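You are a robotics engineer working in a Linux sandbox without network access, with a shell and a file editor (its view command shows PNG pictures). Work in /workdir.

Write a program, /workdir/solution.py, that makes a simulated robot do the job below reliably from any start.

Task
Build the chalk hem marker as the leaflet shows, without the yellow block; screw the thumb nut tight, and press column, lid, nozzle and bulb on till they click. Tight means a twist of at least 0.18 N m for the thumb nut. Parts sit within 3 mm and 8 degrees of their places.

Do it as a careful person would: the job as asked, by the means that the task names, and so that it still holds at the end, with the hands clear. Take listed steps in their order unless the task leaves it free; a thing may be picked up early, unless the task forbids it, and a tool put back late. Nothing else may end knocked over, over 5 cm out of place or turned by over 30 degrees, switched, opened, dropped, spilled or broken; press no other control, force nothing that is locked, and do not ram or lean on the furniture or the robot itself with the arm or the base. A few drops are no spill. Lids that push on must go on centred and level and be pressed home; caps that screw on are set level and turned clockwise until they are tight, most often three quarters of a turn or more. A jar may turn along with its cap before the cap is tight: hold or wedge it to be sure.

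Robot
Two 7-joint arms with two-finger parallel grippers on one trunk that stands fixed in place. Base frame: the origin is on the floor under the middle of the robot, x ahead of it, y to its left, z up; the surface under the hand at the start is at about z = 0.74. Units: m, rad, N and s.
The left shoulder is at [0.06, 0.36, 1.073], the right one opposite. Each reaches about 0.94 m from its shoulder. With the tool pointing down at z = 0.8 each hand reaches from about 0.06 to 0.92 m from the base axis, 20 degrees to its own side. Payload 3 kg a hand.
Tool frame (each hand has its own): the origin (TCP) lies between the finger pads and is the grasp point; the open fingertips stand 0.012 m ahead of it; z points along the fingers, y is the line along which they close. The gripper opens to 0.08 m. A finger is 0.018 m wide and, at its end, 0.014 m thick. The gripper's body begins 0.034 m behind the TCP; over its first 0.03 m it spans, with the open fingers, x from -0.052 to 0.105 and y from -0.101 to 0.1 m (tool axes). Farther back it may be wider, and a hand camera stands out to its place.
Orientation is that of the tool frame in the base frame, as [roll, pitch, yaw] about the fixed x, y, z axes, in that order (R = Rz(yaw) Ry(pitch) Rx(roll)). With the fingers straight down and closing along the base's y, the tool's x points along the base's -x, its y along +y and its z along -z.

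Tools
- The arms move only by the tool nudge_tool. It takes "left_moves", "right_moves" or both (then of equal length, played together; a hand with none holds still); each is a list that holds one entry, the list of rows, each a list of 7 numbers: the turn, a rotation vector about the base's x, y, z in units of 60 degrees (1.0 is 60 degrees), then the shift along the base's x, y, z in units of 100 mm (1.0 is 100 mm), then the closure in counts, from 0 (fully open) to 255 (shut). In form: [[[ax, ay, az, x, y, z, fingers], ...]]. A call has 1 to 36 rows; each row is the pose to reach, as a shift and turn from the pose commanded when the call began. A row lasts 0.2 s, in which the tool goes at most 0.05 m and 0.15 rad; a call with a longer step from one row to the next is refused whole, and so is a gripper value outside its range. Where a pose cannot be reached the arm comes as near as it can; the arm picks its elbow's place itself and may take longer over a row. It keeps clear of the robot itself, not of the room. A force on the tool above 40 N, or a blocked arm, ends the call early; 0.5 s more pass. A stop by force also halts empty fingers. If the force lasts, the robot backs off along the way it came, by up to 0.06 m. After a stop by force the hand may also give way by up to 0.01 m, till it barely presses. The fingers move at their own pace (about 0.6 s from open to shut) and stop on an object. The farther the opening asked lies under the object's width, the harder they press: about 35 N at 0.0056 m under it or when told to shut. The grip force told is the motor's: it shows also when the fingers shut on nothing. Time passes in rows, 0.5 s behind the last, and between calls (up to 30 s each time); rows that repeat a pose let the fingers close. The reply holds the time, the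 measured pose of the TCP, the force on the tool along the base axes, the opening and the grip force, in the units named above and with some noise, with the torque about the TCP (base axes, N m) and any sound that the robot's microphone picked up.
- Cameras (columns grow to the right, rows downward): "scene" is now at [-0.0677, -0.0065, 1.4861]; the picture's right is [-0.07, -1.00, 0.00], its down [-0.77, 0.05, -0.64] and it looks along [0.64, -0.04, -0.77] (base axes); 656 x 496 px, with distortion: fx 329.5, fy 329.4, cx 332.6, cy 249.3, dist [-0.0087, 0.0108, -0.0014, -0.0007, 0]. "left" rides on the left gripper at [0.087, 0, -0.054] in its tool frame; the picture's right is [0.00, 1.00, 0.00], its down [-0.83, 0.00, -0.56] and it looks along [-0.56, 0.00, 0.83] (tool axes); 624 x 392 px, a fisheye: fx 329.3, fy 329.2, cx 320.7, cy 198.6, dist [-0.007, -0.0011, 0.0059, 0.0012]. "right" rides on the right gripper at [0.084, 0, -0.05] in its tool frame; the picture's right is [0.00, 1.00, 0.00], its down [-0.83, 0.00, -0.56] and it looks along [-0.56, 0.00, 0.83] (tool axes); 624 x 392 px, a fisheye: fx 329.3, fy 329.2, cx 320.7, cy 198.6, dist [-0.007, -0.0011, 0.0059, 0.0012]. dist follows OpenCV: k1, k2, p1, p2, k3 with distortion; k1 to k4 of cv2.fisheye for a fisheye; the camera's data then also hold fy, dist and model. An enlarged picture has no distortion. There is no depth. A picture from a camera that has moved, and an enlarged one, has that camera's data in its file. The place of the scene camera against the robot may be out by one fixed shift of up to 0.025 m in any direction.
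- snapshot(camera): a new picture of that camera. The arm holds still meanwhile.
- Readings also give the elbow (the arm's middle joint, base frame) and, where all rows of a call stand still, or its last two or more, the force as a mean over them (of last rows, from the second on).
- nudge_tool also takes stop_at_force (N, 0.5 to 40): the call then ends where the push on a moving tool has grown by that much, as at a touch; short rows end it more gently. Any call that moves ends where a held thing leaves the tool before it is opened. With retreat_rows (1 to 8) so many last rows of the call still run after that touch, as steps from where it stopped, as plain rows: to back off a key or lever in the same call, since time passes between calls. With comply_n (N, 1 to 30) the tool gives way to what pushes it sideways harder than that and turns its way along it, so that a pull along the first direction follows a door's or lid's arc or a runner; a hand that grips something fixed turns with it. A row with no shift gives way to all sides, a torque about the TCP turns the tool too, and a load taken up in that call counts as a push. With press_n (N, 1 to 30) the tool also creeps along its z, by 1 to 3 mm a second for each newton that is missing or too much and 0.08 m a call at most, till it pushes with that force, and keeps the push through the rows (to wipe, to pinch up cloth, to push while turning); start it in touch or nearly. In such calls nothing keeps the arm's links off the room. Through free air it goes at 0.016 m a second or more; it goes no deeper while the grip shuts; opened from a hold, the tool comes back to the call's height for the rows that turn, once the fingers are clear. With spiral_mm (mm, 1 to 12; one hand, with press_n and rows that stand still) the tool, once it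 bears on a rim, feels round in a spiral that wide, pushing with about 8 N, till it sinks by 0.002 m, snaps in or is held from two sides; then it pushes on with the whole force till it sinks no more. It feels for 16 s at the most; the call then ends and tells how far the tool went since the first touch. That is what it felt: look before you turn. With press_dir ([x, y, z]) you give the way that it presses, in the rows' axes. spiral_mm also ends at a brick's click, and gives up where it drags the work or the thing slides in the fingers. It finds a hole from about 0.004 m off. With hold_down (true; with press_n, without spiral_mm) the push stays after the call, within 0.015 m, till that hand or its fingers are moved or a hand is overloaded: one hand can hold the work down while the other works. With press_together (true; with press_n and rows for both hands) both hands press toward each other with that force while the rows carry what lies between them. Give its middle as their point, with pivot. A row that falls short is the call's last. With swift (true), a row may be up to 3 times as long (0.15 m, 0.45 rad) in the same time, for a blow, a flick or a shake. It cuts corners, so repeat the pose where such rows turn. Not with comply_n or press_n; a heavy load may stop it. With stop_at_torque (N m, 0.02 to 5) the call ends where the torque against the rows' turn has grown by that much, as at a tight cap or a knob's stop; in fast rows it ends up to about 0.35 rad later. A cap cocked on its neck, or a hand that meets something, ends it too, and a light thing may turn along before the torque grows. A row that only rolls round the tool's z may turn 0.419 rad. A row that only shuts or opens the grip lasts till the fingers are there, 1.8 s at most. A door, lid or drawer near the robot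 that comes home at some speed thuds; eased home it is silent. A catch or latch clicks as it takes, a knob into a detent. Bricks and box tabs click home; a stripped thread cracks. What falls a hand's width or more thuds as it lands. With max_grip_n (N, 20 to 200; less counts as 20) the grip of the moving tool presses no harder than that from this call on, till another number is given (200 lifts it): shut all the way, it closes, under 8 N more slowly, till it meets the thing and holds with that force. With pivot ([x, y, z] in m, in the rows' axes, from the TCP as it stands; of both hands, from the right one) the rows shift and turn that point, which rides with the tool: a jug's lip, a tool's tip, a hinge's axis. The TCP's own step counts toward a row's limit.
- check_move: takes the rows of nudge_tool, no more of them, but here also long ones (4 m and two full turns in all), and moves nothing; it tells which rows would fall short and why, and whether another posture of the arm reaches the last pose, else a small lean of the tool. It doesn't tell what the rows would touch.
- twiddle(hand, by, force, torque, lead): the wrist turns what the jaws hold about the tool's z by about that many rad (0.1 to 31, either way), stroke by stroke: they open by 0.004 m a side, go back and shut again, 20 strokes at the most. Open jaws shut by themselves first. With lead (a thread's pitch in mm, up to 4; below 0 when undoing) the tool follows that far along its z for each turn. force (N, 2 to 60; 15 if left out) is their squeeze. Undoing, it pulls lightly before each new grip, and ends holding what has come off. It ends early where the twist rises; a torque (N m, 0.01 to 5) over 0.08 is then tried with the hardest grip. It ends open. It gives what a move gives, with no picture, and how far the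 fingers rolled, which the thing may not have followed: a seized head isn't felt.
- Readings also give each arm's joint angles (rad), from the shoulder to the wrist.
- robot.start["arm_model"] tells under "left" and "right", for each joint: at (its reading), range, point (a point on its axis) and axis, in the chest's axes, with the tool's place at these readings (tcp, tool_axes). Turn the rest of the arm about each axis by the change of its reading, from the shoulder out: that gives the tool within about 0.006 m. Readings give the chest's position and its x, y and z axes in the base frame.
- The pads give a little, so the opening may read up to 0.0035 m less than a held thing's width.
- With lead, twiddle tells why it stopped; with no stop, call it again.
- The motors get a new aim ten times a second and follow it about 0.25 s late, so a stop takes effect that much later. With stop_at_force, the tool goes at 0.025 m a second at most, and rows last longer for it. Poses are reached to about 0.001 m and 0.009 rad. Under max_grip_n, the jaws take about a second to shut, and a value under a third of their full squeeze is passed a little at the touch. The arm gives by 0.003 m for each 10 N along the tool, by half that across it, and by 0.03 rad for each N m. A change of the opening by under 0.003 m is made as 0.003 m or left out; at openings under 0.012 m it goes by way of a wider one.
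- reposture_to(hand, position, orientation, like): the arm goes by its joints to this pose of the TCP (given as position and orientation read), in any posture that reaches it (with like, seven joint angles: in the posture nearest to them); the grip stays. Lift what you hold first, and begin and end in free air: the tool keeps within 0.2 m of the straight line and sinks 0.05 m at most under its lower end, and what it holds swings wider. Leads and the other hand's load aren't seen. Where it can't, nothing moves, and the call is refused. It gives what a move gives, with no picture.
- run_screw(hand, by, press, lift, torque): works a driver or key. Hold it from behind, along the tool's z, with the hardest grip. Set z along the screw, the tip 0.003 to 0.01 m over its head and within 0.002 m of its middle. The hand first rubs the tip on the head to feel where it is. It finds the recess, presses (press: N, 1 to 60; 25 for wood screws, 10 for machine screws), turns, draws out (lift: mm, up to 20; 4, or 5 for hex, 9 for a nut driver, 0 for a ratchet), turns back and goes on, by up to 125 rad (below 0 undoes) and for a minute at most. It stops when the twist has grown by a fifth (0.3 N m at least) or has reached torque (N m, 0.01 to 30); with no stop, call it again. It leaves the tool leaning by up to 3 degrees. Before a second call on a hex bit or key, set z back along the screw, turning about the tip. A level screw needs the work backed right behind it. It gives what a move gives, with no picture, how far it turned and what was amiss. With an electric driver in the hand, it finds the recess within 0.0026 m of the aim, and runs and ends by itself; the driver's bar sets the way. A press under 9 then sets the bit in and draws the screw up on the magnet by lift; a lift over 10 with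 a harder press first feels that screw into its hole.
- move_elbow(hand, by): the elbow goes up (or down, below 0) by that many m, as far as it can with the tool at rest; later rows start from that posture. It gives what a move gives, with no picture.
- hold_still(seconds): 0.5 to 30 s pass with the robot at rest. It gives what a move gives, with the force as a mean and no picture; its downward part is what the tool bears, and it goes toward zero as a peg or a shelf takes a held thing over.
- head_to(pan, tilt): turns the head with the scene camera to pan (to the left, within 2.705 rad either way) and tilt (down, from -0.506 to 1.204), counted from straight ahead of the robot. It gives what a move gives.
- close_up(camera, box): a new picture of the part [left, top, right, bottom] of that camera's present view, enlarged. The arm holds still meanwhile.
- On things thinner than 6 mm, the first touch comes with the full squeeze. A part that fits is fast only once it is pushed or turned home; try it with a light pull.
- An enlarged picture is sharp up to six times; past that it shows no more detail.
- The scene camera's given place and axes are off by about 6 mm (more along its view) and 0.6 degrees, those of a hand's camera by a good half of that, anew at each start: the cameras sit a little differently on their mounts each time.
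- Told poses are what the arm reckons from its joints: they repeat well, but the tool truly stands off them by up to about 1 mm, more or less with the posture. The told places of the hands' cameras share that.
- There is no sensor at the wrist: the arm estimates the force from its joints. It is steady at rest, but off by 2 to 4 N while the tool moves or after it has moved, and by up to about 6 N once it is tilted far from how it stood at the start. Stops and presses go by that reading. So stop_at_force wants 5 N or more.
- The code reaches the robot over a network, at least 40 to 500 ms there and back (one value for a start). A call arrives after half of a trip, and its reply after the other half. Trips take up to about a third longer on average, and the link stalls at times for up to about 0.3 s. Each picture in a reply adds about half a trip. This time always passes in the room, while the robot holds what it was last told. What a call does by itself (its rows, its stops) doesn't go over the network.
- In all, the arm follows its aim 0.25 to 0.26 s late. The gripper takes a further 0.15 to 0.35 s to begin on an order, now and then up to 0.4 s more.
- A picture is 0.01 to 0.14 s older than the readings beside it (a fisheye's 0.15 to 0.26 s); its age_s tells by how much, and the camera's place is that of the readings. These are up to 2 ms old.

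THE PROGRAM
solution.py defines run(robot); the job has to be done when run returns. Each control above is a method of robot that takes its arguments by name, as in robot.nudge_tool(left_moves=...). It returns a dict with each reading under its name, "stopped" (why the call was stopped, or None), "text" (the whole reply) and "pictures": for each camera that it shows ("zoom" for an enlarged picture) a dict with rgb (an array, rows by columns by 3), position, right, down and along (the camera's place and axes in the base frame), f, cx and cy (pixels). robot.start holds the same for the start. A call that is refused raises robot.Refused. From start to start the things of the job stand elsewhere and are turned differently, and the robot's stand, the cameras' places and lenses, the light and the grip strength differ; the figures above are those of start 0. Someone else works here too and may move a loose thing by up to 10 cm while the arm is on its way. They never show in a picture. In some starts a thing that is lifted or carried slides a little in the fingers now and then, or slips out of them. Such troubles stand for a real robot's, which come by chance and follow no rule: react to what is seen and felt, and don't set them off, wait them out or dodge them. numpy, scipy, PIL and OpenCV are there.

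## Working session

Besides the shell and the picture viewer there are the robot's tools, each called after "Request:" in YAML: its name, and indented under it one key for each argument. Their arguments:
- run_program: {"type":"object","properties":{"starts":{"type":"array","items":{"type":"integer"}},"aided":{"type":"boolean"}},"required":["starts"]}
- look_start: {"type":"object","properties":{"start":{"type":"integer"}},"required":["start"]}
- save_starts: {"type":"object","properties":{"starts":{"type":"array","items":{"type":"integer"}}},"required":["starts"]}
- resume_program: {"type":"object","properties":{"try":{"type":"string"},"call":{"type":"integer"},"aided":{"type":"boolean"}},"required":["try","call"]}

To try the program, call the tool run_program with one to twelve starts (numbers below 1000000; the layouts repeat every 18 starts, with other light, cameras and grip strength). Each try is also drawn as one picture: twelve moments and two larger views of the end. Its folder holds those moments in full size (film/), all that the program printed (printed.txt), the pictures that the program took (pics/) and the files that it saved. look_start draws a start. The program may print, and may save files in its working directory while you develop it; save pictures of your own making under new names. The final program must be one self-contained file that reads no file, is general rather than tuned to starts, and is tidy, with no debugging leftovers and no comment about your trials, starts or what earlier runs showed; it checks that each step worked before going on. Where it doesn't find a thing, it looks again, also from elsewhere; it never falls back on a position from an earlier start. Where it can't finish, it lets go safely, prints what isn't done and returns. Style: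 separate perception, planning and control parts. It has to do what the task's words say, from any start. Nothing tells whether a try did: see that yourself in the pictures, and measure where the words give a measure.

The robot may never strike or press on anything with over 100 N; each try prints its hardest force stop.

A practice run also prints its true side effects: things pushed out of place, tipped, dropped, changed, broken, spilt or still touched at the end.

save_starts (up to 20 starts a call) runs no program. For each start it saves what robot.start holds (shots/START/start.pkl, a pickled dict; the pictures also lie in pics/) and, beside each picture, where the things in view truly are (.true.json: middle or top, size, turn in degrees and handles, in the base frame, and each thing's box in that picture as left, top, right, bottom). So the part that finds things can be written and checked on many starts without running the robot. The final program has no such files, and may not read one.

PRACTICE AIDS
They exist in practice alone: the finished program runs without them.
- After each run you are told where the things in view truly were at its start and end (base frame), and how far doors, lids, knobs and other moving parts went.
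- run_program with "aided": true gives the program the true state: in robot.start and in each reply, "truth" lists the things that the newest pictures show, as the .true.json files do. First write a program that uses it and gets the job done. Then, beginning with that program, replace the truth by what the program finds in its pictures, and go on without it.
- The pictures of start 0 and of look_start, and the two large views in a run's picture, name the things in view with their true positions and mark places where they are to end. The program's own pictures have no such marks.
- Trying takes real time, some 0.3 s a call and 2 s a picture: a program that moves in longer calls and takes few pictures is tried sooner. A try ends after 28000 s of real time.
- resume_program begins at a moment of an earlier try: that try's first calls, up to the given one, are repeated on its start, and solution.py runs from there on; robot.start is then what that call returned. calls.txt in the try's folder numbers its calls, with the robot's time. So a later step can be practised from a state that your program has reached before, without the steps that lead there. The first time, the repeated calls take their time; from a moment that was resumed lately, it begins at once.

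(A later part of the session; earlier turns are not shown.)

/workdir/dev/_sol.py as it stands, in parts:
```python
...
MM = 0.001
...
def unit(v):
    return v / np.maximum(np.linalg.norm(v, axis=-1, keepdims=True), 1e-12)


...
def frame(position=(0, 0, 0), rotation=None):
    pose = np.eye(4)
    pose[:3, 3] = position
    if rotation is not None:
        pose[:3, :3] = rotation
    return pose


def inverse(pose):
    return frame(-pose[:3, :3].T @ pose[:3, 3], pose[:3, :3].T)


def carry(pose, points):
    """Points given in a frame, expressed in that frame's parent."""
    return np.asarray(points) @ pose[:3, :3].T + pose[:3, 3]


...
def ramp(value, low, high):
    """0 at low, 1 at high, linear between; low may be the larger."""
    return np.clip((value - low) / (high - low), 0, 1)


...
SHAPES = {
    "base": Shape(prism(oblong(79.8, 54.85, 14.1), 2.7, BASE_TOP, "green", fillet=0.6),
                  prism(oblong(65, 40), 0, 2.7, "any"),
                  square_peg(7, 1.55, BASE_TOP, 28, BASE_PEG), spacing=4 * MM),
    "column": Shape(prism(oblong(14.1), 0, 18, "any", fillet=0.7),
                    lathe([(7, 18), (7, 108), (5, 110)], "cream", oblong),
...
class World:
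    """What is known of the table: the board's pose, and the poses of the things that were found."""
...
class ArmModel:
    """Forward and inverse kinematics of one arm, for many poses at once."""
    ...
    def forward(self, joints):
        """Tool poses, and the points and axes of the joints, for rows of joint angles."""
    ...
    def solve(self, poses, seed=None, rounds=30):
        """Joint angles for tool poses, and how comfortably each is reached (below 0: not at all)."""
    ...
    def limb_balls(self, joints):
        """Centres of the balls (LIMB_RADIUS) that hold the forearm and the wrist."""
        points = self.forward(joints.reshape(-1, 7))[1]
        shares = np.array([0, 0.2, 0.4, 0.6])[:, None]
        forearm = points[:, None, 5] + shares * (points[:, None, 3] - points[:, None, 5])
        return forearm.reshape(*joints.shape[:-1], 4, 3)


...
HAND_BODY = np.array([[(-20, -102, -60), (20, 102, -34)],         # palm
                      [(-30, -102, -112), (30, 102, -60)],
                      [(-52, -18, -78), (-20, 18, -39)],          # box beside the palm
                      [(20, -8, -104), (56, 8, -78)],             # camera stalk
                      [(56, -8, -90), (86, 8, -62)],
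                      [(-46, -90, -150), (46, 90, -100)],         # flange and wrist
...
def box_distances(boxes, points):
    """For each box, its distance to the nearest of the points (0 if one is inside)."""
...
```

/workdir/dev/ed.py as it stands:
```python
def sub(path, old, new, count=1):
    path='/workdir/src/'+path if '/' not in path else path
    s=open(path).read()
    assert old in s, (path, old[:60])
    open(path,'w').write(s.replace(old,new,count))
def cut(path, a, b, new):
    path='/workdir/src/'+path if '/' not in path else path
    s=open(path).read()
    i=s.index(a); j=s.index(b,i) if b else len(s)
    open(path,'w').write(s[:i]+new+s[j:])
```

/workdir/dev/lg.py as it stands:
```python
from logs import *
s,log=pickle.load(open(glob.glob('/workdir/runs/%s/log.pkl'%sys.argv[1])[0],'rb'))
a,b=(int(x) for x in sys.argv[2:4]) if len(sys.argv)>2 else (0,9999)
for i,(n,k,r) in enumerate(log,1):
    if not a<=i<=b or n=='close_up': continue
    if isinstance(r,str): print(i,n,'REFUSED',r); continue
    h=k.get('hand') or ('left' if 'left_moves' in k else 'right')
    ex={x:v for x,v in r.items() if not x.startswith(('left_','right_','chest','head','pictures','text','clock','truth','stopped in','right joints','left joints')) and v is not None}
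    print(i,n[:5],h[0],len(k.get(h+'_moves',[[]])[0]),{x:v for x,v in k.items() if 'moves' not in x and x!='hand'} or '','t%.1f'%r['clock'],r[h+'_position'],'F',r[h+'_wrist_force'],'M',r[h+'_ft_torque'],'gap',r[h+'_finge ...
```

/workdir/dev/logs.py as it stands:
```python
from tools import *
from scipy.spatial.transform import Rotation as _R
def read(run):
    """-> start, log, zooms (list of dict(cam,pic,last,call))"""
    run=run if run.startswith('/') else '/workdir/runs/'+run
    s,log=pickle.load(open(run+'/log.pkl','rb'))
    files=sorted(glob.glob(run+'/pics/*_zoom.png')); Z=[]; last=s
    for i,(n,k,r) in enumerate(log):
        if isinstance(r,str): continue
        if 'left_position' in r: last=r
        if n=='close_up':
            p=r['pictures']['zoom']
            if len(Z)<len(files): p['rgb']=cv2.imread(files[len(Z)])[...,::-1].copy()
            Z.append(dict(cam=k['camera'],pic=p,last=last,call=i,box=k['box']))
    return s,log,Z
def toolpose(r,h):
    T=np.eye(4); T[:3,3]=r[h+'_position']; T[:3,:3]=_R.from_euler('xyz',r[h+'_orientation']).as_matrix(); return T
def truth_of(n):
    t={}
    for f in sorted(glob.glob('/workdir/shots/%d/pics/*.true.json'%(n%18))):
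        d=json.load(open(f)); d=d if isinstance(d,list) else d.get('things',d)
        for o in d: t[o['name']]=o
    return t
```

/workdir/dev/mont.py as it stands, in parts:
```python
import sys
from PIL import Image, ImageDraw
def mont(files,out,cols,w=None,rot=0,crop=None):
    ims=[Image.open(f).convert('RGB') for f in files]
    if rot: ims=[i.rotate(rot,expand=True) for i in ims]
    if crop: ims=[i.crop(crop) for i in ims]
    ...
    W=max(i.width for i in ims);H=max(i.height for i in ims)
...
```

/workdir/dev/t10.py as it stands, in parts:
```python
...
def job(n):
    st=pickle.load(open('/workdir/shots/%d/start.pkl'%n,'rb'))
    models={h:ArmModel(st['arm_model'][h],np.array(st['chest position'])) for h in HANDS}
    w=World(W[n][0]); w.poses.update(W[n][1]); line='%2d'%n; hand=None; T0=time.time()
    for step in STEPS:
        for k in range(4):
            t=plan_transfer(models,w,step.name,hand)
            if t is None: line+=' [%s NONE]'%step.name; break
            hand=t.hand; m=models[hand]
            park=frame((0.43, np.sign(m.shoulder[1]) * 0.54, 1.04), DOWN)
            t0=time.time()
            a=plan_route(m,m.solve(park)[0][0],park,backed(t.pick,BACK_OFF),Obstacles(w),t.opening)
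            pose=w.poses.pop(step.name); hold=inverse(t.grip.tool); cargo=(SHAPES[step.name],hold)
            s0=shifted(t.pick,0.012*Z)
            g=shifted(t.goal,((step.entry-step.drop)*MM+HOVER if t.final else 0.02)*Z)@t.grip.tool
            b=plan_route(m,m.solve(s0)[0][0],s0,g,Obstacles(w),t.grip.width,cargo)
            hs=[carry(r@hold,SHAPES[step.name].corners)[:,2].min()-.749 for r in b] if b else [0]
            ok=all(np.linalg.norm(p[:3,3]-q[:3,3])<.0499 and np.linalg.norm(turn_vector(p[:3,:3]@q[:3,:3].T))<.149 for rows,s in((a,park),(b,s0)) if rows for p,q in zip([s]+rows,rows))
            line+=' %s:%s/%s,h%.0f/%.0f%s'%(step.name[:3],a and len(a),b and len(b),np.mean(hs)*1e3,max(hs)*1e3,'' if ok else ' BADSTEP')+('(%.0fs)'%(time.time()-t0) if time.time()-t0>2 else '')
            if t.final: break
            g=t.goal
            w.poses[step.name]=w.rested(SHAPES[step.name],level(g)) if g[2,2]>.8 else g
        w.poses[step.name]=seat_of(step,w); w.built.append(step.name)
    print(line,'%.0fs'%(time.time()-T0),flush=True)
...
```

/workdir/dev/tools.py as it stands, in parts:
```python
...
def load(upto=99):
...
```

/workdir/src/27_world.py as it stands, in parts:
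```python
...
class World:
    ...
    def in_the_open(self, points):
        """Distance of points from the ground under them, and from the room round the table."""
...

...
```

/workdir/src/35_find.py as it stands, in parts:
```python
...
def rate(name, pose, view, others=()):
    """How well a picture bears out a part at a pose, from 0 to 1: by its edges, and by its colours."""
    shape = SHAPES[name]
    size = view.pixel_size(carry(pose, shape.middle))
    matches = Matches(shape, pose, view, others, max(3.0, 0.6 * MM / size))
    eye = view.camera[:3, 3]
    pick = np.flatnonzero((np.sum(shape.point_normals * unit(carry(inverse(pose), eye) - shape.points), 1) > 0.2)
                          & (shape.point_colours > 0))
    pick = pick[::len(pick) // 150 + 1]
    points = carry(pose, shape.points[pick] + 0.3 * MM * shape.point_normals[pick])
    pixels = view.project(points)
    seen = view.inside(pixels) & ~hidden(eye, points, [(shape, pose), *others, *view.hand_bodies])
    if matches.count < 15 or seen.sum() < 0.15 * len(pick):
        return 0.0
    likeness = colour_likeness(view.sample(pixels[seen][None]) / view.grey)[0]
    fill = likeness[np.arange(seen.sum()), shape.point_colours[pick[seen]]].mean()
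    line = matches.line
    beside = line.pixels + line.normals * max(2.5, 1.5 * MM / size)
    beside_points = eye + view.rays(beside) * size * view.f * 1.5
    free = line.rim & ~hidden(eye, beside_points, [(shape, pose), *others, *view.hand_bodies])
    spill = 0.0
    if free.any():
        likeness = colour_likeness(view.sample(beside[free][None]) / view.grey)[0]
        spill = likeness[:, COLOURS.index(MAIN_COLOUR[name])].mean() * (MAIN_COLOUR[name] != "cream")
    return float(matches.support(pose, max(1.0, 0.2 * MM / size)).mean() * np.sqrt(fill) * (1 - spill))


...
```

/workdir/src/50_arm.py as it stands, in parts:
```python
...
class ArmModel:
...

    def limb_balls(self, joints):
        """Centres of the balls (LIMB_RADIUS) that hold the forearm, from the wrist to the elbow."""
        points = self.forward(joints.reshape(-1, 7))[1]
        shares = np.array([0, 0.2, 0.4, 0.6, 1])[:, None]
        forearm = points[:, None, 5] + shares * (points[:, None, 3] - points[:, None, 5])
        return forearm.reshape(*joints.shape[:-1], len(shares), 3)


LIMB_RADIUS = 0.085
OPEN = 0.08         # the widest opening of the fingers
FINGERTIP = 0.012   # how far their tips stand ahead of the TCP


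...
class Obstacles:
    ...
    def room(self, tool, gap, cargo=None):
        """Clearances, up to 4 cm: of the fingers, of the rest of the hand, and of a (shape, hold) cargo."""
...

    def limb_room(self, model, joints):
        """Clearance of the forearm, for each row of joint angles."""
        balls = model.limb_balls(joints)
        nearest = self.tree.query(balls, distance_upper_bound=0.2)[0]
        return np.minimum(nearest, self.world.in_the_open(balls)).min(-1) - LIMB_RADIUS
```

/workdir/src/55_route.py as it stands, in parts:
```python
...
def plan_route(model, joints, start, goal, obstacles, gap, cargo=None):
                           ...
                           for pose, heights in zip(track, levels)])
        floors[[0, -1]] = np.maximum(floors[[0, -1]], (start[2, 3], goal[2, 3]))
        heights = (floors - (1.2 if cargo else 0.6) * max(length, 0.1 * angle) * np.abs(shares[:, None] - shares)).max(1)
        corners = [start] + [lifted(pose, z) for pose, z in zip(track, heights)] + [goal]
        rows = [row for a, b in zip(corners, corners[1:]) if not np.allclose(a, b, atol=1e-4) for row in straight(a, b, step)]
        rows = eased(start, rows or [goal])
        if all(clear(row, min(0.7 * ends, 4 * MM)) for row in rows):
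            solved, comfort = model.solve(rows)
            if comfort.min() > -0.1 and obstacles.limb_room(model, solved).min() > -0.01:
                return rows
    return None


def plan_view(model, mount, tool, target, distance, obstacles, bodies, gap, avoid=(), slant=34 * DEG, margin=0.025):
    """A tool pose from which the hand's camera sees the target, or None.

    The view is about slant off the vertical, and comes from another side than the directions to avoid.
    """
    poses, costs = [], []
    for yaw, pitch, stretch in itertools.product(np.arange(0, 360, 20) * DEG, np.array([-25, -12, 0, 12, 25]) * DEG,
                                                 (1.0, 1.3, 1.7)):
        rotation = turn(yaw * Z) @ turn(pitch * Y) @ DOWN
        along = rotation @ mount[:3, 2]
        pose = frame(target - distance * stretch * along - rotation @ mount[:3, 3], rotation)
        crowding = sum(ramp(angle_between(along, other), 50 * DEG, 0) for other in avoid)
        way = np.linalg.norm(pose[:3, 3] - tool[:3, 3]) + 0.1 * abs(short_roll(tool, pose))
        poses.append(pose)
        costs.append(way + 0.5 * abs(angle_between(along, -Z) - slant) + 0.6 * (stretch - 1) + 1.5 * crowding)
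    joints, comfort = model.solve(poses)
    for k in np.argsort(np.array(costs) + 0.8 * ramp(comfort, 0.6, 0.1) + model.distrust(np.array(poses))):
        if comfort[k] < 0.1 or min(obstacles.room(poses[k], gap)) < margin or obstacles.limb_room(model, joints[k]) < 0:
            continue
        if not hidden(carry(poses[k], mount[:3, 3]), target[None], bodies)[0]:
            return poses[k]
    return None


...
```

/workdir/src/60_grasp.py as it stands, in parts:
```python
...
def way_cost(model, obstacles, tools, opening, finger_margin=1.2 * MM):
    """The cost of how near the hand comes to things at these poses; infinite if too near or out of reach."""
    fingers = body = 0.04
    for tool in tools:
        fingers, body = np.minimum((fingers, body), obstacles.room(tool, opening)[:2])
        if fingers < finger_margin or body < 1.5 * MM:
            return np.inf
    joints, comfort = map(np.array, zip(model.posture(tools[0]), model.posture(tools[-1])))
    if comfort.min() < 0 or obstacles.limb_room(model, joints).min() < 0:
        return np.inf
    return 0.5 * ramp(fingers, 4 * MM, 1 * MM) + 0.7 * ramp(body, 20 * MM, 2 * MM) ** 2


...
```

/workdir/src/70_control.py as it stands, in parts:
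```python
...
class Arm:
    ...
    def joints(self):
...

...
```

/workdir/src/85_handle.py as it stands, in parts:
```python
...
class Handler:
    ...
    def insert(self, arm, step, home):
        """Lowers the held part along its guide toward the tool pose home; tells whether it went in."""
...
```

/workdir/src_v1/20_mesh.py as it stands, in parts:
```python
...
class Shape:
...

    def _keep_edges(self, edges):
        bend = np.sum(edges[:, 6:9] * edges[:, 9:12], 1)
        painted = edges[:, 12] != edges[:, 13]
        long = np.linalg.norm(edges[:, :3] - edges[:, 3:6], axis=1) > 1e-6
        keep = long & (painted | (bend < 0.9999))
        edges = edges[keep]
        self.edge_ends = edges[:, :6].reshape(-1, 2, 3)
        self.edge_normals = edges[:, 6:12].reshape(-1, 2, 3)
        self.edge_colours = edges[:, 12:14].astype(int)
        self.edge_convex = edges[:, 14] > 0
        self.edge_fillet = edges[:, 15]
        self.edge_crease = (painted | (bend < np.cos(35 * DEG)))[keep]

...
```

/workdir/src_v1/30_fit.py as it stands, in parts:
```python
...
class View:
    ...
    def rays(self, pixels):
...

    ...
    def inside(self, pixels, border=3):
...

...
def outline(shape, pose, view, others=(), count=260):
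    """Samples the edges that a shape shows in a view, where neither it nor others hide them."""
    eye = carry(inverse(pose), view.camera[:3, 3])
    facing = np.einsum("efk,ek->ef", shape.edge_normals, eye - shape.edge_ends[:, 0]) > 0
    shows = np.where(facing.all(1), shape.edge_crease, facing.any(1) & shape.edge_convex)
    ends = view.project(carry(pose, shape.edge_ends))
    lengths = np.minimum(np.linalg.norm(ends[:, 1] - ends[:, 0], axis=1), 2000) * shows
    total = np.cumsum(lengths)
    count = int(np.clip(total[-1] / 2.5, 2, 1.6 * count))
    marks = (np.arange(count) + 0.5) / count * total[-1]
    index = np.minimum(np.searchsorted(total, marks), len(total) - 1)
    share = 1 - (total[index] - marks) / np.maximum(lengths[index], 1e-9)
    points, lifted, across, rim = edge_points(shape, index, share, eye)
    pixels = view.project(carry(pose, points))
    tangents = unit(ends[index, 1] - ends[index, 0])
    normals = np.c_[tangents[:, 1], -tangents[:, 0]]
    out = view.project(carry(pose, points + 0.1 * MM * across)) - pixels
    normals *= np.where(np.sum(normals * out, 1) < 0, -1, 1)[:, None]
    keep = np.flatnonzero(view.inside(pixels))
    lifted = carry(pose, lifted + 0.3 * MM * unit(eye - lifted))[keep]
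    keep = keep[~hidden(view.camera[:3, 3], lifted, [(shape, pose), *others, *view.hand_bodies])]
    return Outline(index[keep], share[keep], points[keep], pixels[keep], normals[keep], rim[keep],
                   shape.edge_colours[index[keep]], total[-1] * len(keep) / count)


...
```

```bash
cd /workdir/dev && export OMP_NUM_THREADS=1; python3 lg.py 016_start7 384 399 | cut -c1-260; python3 lg.py 016_start12 325 331 | cut -c1-200;  cd ..; grep -A12 "===== bulb" runs/016_start17/notes.txt | cut -c1-150;  grep -A8 "===== bulb" runs/016_start0/notes.txt | cut -c1-150; python3 dev/mont.py /tmp/m.png 3 600 $(ls runs/016_start17/d3[5-9]*jpg | sed -n 3,6p) $(ls runs/016_start0/d3[2-9]*jpg | sed -n 3,7p)
```

```text
384 nudge l 12  t899.7 [0.7186, 0.0965, 0.8266] F [-0.2, 0.4, 0.0] M [-0.1, -0.09, 0.37] gap 0.056 0.1  {'hardest press of base, trunk or arm so far': '46 N', 'stops so far': 2}
386 nudge l 1  t901.3 [0.7225, 0.0977, 0.817] F [-0.6, 0.0, 0.7] M [-0.08, 0.0, 0.29] gap 0.056 0.2  {'hardest press of base, trunk or arm so far': '46 N', 'stops so far': 2}
387 nudge l 13 {'stop_at_force': 8} t904.6 [0.7367, 0.1031, 0.7779] F [-1.7, -0.5, 0.8] M [-0.17, -0.1, 0.22] gap 0.056 0.0  {'the left forearm leant on something, up to 12 N': '', 'hardest press of base, trunk or arm so far': '46 N', 'stops so far': 2}
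388 nudge l 2 {'max_grip_n': 200} t906.7 [0.7367, 0.1031, 0.7774] F [-0.3, -1.3, 1.3] M [-0.02, -0.19, 0.25] gap 0.0258 40.2  {'the left forearm leant on something, up to 15 N': '', 'hardest press of base, trunk or arm so far': '46 N', 'stops so far': 2}
389 nudge l 3  t908.0 [0.7357, 0.1041, 0.7868] F [-0.9, -0.7, -1.3] M [0.08, -0.19, 0.12] gap 0.0258 41.2  {'the left forearm leant on something, up to 6 N': '', 'hardest press of base, trunk or arm so far': '46 N', 'stops so far': 2}
390 nudge l 26  t914.9 [0.514, -0.003, 0.8978] F [-2.0, -2.3, -1.1] M [0.04, -0.11, 0.16] gap 0.0353 40.9  {'hardest press of base, trunk or arm so far': '46 N', 'stops so far': 2}
393 nudge l 2  t916.7 [0.5154, 0.0039, 0.8978] F [-2.1, -2.0, -2.7] M [0.2, -0.17, 0.03] gap 0.0353 41.0  {'hardest press of base, trunk or arm so far': '46 N', 'stops so far': 2}
394 nudge l 6  t918.6 [0.5158, 0.0044, 0.8849] F [-1.9, -2.2, -1.2] M [0.01, -0.18, 0.16] gap 0.0353 41.3  {'hardest press of base, trunk or arm so far': '46 N', 'stops so far': 2}
395 nudge l 10 {'stop_at_force': 8} t920.6 [0.5158, 0.0043, 0.8797] F [-1.6, -1.9, 0.1] M [0.02, -0.11, 0.15] gap 0.0353 41.3  {'stopped': "stopped in row 6 (left hand): the force on the tool changed by as much as was asked; the commanded pose now lies on the 
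396 nudge l 3 {'press_n': 10, 'press_dir': [0, 0, -1], 'spiral_mm': 4} t926.9 [0.5166, 0.0077, 0.871] F [-2.2, -2.1, 0.6] M [0.04, -0.13, 0.15] gap 0.0353 40.8  {'stopped': 'stopped in row 3 (left hand): it sank and bears again, or is held from two sides; the 
397 nudge l 20 {'stop_at_force': 22} t930.1 [0.5162, 0.0079, 0.8699] F [-1.7, -1.6, -0.5] M [0.03, -0.19, 0.11] gap 0.0353 40.7  {'stopped': "stopped in row 12 (left hand): the force on the tool changed by as much as was asked; the commanded pose now lies on t
398 nudge l 2 {'max_grip_n': 200} t931.6 [0.5162, 0.0079, 0.8698] F [-1.7, -2.3, -1.5] M [0.08, -0.13, 0.12] gap 0.0462 0.0  {'hardest press of base, trunk or arm so far': '46 N', 'stops so far': 2}
399 nudge l 7  t933.7 [0.5164, 0.0073, 0.9111] F [-1.6, -1.5, -3.0] M [0.04, -0.03, -0.01] gap 0.0462 0.1  {'hardest press of base, trunk or arm so far': '46 N', 'stops so far': 2}
325 nudge r 1  t742.8 [0.6331, -0.1618, 0.8088] F [-0.6, -2.4, 0.7] M [0.3, 0.0, -0.22] gap 0.054 0.0  
326 nudge r 13 {'stop_at_force': 8} t746.1 [0.6275, -0.1384, 0.7713] F [-1.8, -0.6, 1.4] M [0.16, 0.02, -0.09] gap 0.054 0.0  
327 nudge r 2 {'max_grip_n': 200} t748.2 [0.6278, -0.1384, 0.7717] F [-0.8, 0.4, 4.2] M [0.08, 0.28, -0.11] gap 0.0287 29.4  
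328 nudge r 3  t749.5 [0.6284, -0.1376, 0.783] F [-0.7, -1.8, 1.7] M [0.1, 0.27, -0.28] gap 0.0286 29.2  
329 nudge r 22  t755.5 [0.4916, 0.0236, 0.8981] F [-1.2, 0.1, 1.6] M [0.0, 0.41, 0.36] gap 0.0286 28.3  
331 nudge r 22  t762.1 [0.6281, -0.1387, 0.7919] F [-1.9, -0.9, -1.3] M [0.41, 0.27, -0.07] gap 0.0286 28.4  
[354] ===== bulb t=792
[358] study bulb [[(0.95, 78), (0.88, 78)], [(0.94, 78), (0.89, 78)]] d-0.2 0.0 -0.0 r2.0 1.8 0.1
[358] plan bulb left True 2.0 slant 22 56 tcp [ 5.   0.  34.4]
[362] inspect bulb (0.95, array([-0.6,  0.4,  0.7]), 78.2)
[365] grasp bulb False 0.0284 28.1 d0.2 0.2 0.2 r-0.1 0.0 0.1
[368] held bulb 0.29 d-5.0 0.0 4.8 r-1.2 -0.5 0.5
[368] TROUBLE the bulb does not show between the fingers
[370] held bulb 0.28 d2.9 0.2 11.0 r0.4 15.0 -0.7
[372] set down True d0.1 -0.3 0.1 r-0.1 0.1 -0.0
[383] refresh 0.96 {'bulb': (0.96, 4), 'yellow block': (0.95, 2)} missing []
[385] on guide 0.0 d-0.5 0.2 -0.1 r-0.1 -0.2 0.0
[389] study bulb [[(0.88, 78), (0.95, 79)], [(0.88, 78), (0.95, 79)]] d0.2 -0.5 0.6 r0.1 0.6 1.2
[389] plan bulb left True 2.0 slant 23 56 tcp [ 7.5  0.  36. ]
[324] ===== bulb t=690
[328] study bulb [[(0.98, 78), (0.97, 78)], [(0.97, 78), (0.97, 78)]] d0.2 0.1 -0.0 r-0.2 -0.3 0.2
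[328] plan bulb right True 1.4 slant 23 56 tcp [ 5.   0.  42.4]
[330] inspect bulb (0.97, array([ 0.1,  0.4, -0.1]), 81.0)
[333] grasp bulb False 0.0276 32.6 d0.3 0.6 -0.4 r0.2 -0.0 0.3
[336] held bulb 0.28 d6.0 0.4 7.4 r-0.6 15.2 -0.1
[336] TROUBLE the bulb does not show between the fingers
[338] held bulb 0.3 d5.9 0.9 7.3 r-1.2 14.8 -0.4
[340] set down True d0.3 0.2 0.4 r0.1 0.1 0.1
```

View /tmp/m.png

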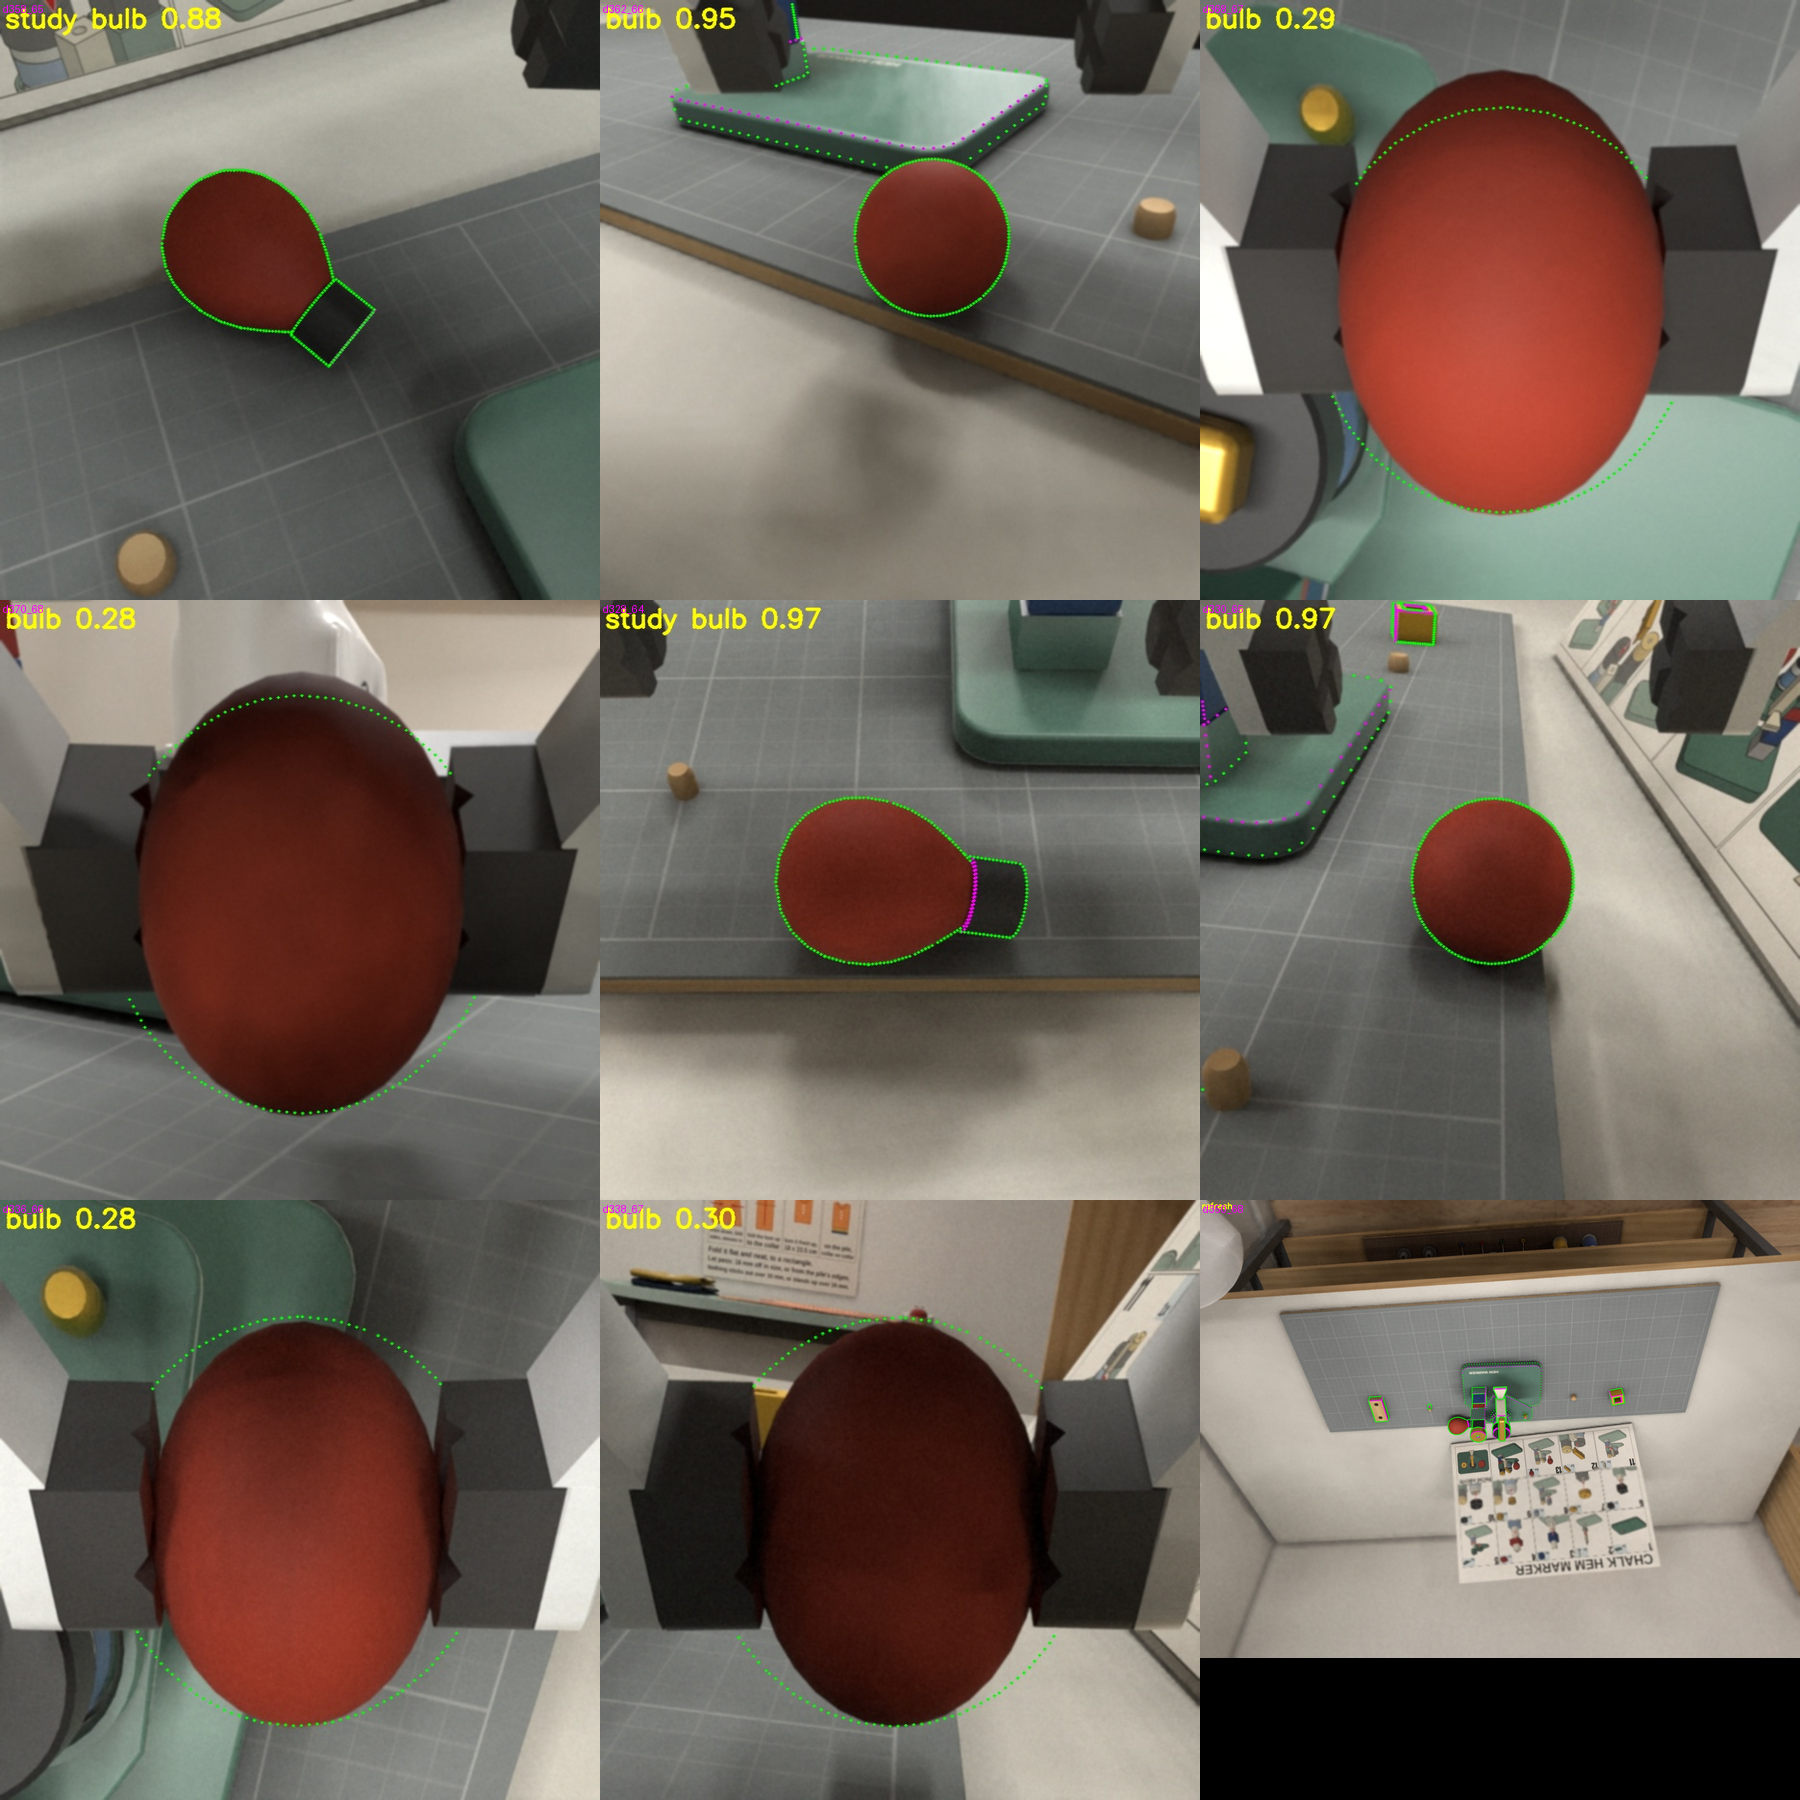

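```bash
cd /workdir/dev && export OMP_NUM_THREADS=1; grep -h "leant" ../runs/016_*/calls.txt | head -3; python3 - <<'E'
from logs import *
S=load(60)
from _sol import *
np.set_printoptions(linewidth=200,legacy='1.25',suppress=True)
for run in sorted(glob.glob('/workdir/runs/016_*')):
    s,log=pickle.load(open(run+'/log.pkl','rb'))
    print(run[-8:],[(i,k[4:32]) for i,(n,kk,r) in enumerate(log,1) if not isinstance(r,str) for k in r if 'leant' in k])
run='/workdir/runs/016_start7'
s,log=pickle.load(open(run+'/log.pkl','rb')); st=pickle.load(open(run+'/cp_bulb.pkl','rb'))
w=World(st['board']); w.poses=st['poses']
m=ArmModel(s['arm_model']['left'],np.array(s['chest position']))
for i in (345,366,387):
    r=log[i-1][2]; q=np.array(r['left_joint angles']); T=toolpose(r,'left'); qm=m.solve(T)[0][0]
    P=m.forward(np.array([q,qm]))[1]
    print(i,q.round(2),qm.round(2),T[:3,3],T[:3,2].round(2),T[:3,0].round(2)); print(P[0,3:].round(3))
    for nm in ('leaflet','nut','pipe'):
        pts=carry(w.poses[nm],SHAPES[nm].points)
        d=box_distances(HAND_BODY,carry(inverse(T),pts)); print(nm,d.round(3),[round(np.linalg.norm(pts-b,axis=1).min(),3) for b in m.limb_balls(q)], 'j7',round(np.linalg.norm(pts-P[0,6],axis=1).min(),3))
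print(w.poses['leaflet'].round(3))
print([ (o['name'],o.get('middle'),o.get('size'),o.get('turn')) for o in s['truth'] if 'leaflet' in o['name']])
E
ls ../runs/016_start7/film
```

```text
6_start0 []
_start12 []
_start13 []
_start16 []
_start17 [(288, 'right forearm leant on somet'), (289, 'right forearm leant on somet'), (290, 'right forearm leant on somet'), (291, 'right forearm leant on somet')]
6_start3 []
6_start7 [(345, 'left forearm leant on someth'), (346, 'left forearm leant on someth'), (347, 'left forearm leant on someth'), (366, 'left forearm leant on someth'), (367, 'left forearm leant on someth'), (368, 'left forearm leant on someth'), (387, 'left forearm leant on someth'), (388, 'left forearm leant on someth'), (389, 'left forearm leant on someth')]
6_start9 []
345 [ 0.91  0.99 -0.58  1.6   0.42  0.49  1.05] [ 0.46  0.86 -0.08  1.6  -0.4   0.49  1.55] [0.7375 0.0984 0.7859] [ 0.3   0.14 -0.95] [-0.65 -0.7  -0.31]
[[0.281 0.15  1.189]
 [0.595 0.094 0.959]
 [0.595 0.094 0.959]
 [0.708 0.085 0.881]]
leaflet [0.062 0.076 0.115 0.162 0.164 0.105 0.158] [0.313, 0.391, 0.469, 0.547, 0.703] j7 0.175
nut [0.088 0.048 0.115 0.056 0.057 0.026 0.022] [0.074, 0.133, 0.205, 0.28, 0.434] j7 0.099
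pipe [0.134 0.097 0.165 0.089 0.076 0.072 0.066] [0.09, 0.13, 0.193, 0.265, 0.415] j7 0.142
366 [ 0.84  0.94 -0.5   1.64  0.36  0.43  0.05] [ 0.44  0.85 -0.08  1.64 -0.37  0.43  0.51] [0.7365 0.1033 0.7849] [ 0.3   0.1  -0.95] [-0.94  0.22 -0.28]
[[0.289 0.164 1.2  ]
 [0.592 0.106 0.957]
 [0.592 0.106 0.957]
 [0.706 0.093 0.879]]
leaflet [0.115 0.128 0.098 0.177 0.192 0.146 0.176] [0.316, 0.394, 0.471, 0.549, 0.704] j7 0.178
nut [0.094 0.055 0.119 0.051 0.05  0.034 0.027] [0.076, 0.138, 0.21, 0.285, 0.439] j7 0.099
pipe [0.112 0.071 0.156 0.103 0.094 0.046 0.057] [0.093, 0.136, 0.2, 0.272, 0.422] j7 0.145
387 [ 0.55  0.88 -0.19  1.61 -0.24  0.46 -1.7 ] [ 0.45  0.87 -0.08  1.6  -0.4   0.48 -1.6 ] [0.7367 0.1031 0.7779] [ 0.29  0.14 -0.95] [0.65 0.69 0.3 ]
[[0.32  0.219 1.212]
 [0.608 0.128 0.961]
 [0.608 0.128 0.961]
 [0.708 0.089 0.873]]
leaflet [0.057 0.072 0.125 0.144 0.135 0.101 0.154] [0.308, 0.386, 0.463, 0.54, 0.694] j7 0.173
nut [0.094 0.052 0.071 0.112 0.148 0.027 0.019] [0.09, 0.148, 0.217, 0.291, 0.443] j7 0.1
pipe [0.139 0.101 0.11  0.16  0.198 0.074 0.067] [0.116, 0.154, 0.215, 0.284, 0.431] j7 0.144
[[ 1.    -0.027  0.     0.833]
 [ 0.027  1.     0.    -0.155]
 [ 0.     0.     1.     0.741]
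 [ 0.     0.     0.     1.   ]]
[('hem marker leaflet', None, [0.42, 0.193, 0.265], None)]
00_0s.png
01_40s.png
02_80s.png
03_109s.png
04_164s.png
05_208s.png
06_298s.png
07_368s.png
08_516s.png
09_644s.png
10_846s.png
11_943s.png
```

```bash
cd /workdir/dev && export OMP_NUM_THREADS=1; python3 - <<'E'
from logs import *
S=load(60)
from _sol import *
np.set_printoptions(linewidth=200,legacy='1.25',suppress=True)
run='/workdir/runs/016_start7'
s,log=pickle.load(open(run+'/log.pkl','rb')); st=pickle.load(open(run+'/cp_bulb.pkl','rb'))
w=World(st['board']); w.poses=st['poses']
m=ArmModel(s['arm_model']['left'],np.array(s['chest position']))
for i in (345,366,387):
    r=log[i-1][2]; q=np.array(r['left_joint angles']); P,A=[x[0] for x in m.forward(q[None])[1:]]
    z=A[4]*np.sign(A[4]@(P[5]-P[3])); y=A[5]; F=frame(P[5],np.c_[np.cross(y,z),y,z])
    for nm in ('nut','pipe','nozzle'):
        pts=carry(inverse(F),carry(w.poses[nm],SHAPES[nm].points))
        k=np.hypot(pts[:,0],np.maximum(pts[:,2],0)).argmin(); j=np.linalg.norm(pts,axis=1).argmin()
        print(i,nm,'nearest to axis6',pts[k].round(3),'nearest to centre',pts[j].round(3), 'axis6',y.round(2))
s,log=pickle.load(open('/workdir/runs/016_start17/log.pkl','rb'))
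m=ArmModel(s['arm_model']['right'],np.array(s['chest position']))
for i in (288,290):
    r=log[i-1][2]; q=np.array(r['right_joint angles']); P,A=[x[0] for x in m.forward(q[None])[1:]]; print(P[3:].round(3),A[3].round(2),A[5].round(2))
print(pickle.load(open('/workdir/runs/016_start17/cp_bulb.pkl','rb'))['board'].round(3))
E
```

```text
345 nut nearest to axis6 [ 0.041 -0.057  0.046] nearest to centre [ 0.044 -0.032  0.05 ] axis6 [0.22 0.95 0.21]
345 pipe nearest to axis6 [ 0.031 -0.101  0.038] nearest to centre [ 0.06  -0.062  0.024] axis6 [0.22 0.95 0.21]
345 nozzle nearest to axis6 [ 0.04  -0.109  0.045] nearest to centre [ 0.043 -0.087  0.048] axis6 [0.22 0.95 0.21]
366 nut nearest to axis6 [ 0.032 -0.066  0.05 ] nearest to centre [ 0.035 -0.04   0.054] axis6 [0.23 0.96 0.17]
366 pipe nearest to axis6 [ 0.028 -0.107  0.04 ] nearest to centre [ 0.053 -0.071  0.029] axis6 [0.23 0.96 0.17]
366 nozzle nearest to axis6 [ 0.034 -0.117  0.049] nearest to centre [ 0.035 -0.095  0.053] axis6 [0.23 0.96 0.17]
387 nut nearest to axis6 [ 0.013 -0.09   0.053] nearest to centre [ 0.015 -0.066  0.06 ] axis6 [0.56 0.78 0.28]
387 pipe nearest to axis6 [ 0.02  -0.117  0.034] nearest to centre [ 0.023 -0.108  0.037] axis6 [0.56 0.78 0.28]
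387 nozzle nearest to axis6 [ 0.001 -0.134  0.057] nearest to centre [-0.002 -0.12   0.064] axis6 [0.56 0.78 0.28]
[[ 0.13  -0.656  1.192]
 [ 0.423 -0.502  0.981]
 [ 0.423 -0.502  0.981]
 [ 0.51  -0.425  0.905]] [0.37 0.42 0.83] [-0.27  0.81  0.51]
[[ 0.128 -0.656  1.194]
 [ 0.422 -0.5    0.985]
 [ 0.422 -0.5    0.985]
 [ 0.509 -0.423  0.909]] [0.37 0.42 0.83] [-0.27  0.81  0.51]
[[ 1.    -0.001  0.     0.544]
 [ 0.001  1.     0.    -0.039]
 [ 0.     0.     1.     0.75 ]
 [ 0.     0.     0.     1.   ]]
```

```bash
cd /workdir && python3 - <<'E'
import sys; sys.path.insert(0,'dev')
from ed import *
cut('50_arm.py','    def limb_balls(','OPEN = 0.08','''    def limb_balls(self, joints):
        """Centres of the LIMB_BALLS, for rows of joint angles."""
        _, points, axes = self.forward(np.reshape(joints, (-1, 7)))
        wrist, elbow = points[:, None, 5], points[:, None, 3]
        return wrist + LIMB_BALLS[:, :1] * (elbow - wrist) + LIMB_BALLS[:, 1:2] * axes[:, None, 5]


# Balls that hold the forearm: share of the way from the wrist to the elbow, shift along the wrist's axis, radius.
LIMB_BALLS = np.array([(0, aside, 0.06) for aside in (-0.08, -0.04, 0, 0.04, 0.08)]
                      + [(share, aside, 0.05) for share in (0.18, 0.36) for aside in (-0.07, 0, 0.07)]
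                      + [(0.55, 0, 0.075), (1, 0, 0.1)])
''')
cut('50_arm.py','    def limb_room(',None,'''    def limb_room(self, model, joints):
        """The least clearance of the forearm in rows of joint angles."""
        balls = model.limb_balls(joints)
        nearest = self.tree.query(balls, distance_upper_bound=0.2)[0]
        return (np.minimum(nearest, self.world.in_the_open(balls)) - LIMB_BALLS[:, 2]).min()


''')
sub('55_route.py','obstacles.limb_room(model, solved).min() > -0.01','obstacles.limb_room(model, solved) > 8 * MM')
sub('55_route.py','''        if comfort[k] < 0.1 or min(obstacles.room(poses[k], gap)) < margin or obstacles.limb_room(model, joints[k]) < 0:''','''        if comfort[k] < 0.1 or min(*obstacles.room(poses[k], gap), obstacles.limb_room(model, joints[k])) < margin:''')
sub('60_grasp.py','''    if comfort.min() < 0 or obstacles.limb_room(model, joints).min() < 0:
        return np.inf
    return 0.5 * ramp(fingers, 4 * MM, 1 * MM) + 0.7 * ramp(body, 20 * MM, 2 * MM) ** 2
''','''    limb = obstacles.limb_room(model, joints)
    if comfort.min() < 0 or limb < 15 * MM:
        return np.inf
    return 0.5 * ramp(fingers, 4 * MM, 1 * MM) + 0.7 * ramp(body, 20 * MM, 2 * MM) ** 2 + ramp(limb, 45 * MM, 15 * MM)
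''')
sub('30_fit.py','''    count = int(np.clip(total[-1] / 2.5, 2, 1.6 * count))
''','''    in_picture = np.mean([view.inside(ends[:, 0] + share * (ends[:, 1] - ends[:, 0])) for share in (0.2, 0.5, 0.8)], 0)
    count = int(np.clip(total[-1] / 2.5, 2, 1.6 * count / max(in_picture @ lengths / max(total[-1], 1), 0.15)))
''')
sub('35_find.py','''view.rays(beside) * size * view.f * 1.5''','''view.rays(beside) * (size * view.f + 0.25)''')
sub('20_mesh.py','''    def _keep_edges(''','''    def squashed(self, direction, share, about):
        """A copy that is pressed to a share of its size along a direction, toward a point."""
        squeeze = np.eye(3) + (share - 1) * np.outer(direction, direction)
        other = copy.copy(self)
        for name in ("triangles", "edge_ends", "points"):
            setattr(other, name, (getattr(self, name) - about) @ squeeze + about)
        for name in ("normals", "edge_normals", "point_normals"):
            setattr(other, name, unit(getattr(self, name) @ np.linalg.inv(squeeze)))
        return other

    def _keep_edges(''')
E
sed -i 's/park=frame((0.43, np.sign(m.shoulder\[1\]) \* 0.54, 1.04), DOWN)/park=frame((0.64, np.sign(m.shoulder[1]) * 0.46, 1.03), DOWN)/' dev/t10.py; cat dev/t8.py | head -30; cd dev;  export OMP_NUM_THREADS=1 OPENBLAS_NUM_THREADS=1; time python3 t10.py 2>&1 | sed -E 's/ [a-z]{3}:[0-9]+\/[0-9]+,h[0-9-]+\/[0-9-]+//g'
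```

```text
from logs import *
S=load(60)
from _sol import *
from multiprocessing import Pool
W=pickle.load(open('worlds.pkl','rb'))
import os
ONLY=os.environ.get('ONLY')
def job(n):
    st=pickle.load(open('/workdir/shots/%d/start.pkl'%n,'rb'))
    models={h:ArmModel(st['arm_model'][h],np.array(st['chest position'])) for h in HANDS}
    w=World(W[n][0]); w.poses.update(W[n][1]); line='%2d'%n; hand=None; T0=time.time()
    for step in STEPS:
        if ONLY and step.name not in ONLY: w.poses[step.name]=seat_of(step,w); continue
        for k in range(4):
            t0=time.time(); t=plan_transfer(models,w,step.name,hand)
            if t is None: line+=' [%s NONE]'%step.name; break
            hand=t.hand; put=t.goal@t.grip.tool
            sl=lambda T:angle_between(T[:3,2],-Z)/DEG
            line+=' %s%s:%s%.0f/%.0f'%(step.name[:3],'' if t.final else '*',hand[0].upper(),sl(t.pick),sl(put))+('c%.1f'%t.cost if t.cost>2.5 else '')
            if time.time()-t0>4: line+='(%.0fs)'%(time.time()-t0)
            if t.final: break
            g=t.goal
            w.poses[step.name]=w.rested(SHAPES[step.name],level(g)) if g[2,2]>.8 else g
        w.poses[step.name]=seat_of(step,w)
    print(line,'%.0fs'%(time.time()-T0),flush=True)
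if __name__=='__main__':
    Pool(2).map(job,[int(a) for a in sys.argv[1:]] or range(18),1)
 0 37s
 2 34s
 1 [blue block NONE] 80s
 4 24s
 3 [nozzle NONE] 55s
 5 29s
 6 noz:13/None,h0/0 37s
 8 33s
 7 [pipe NONE] 120s
 9 [nozzle NONE] 69s
11 [pipe NONE] 36s
12 26s
13 48s
14 78s
15 32s
16 25s
10 [bulb NONE] 274s
17 27s
real	8m59.108s
user	17m22.363s
sys	0m14.967s
```

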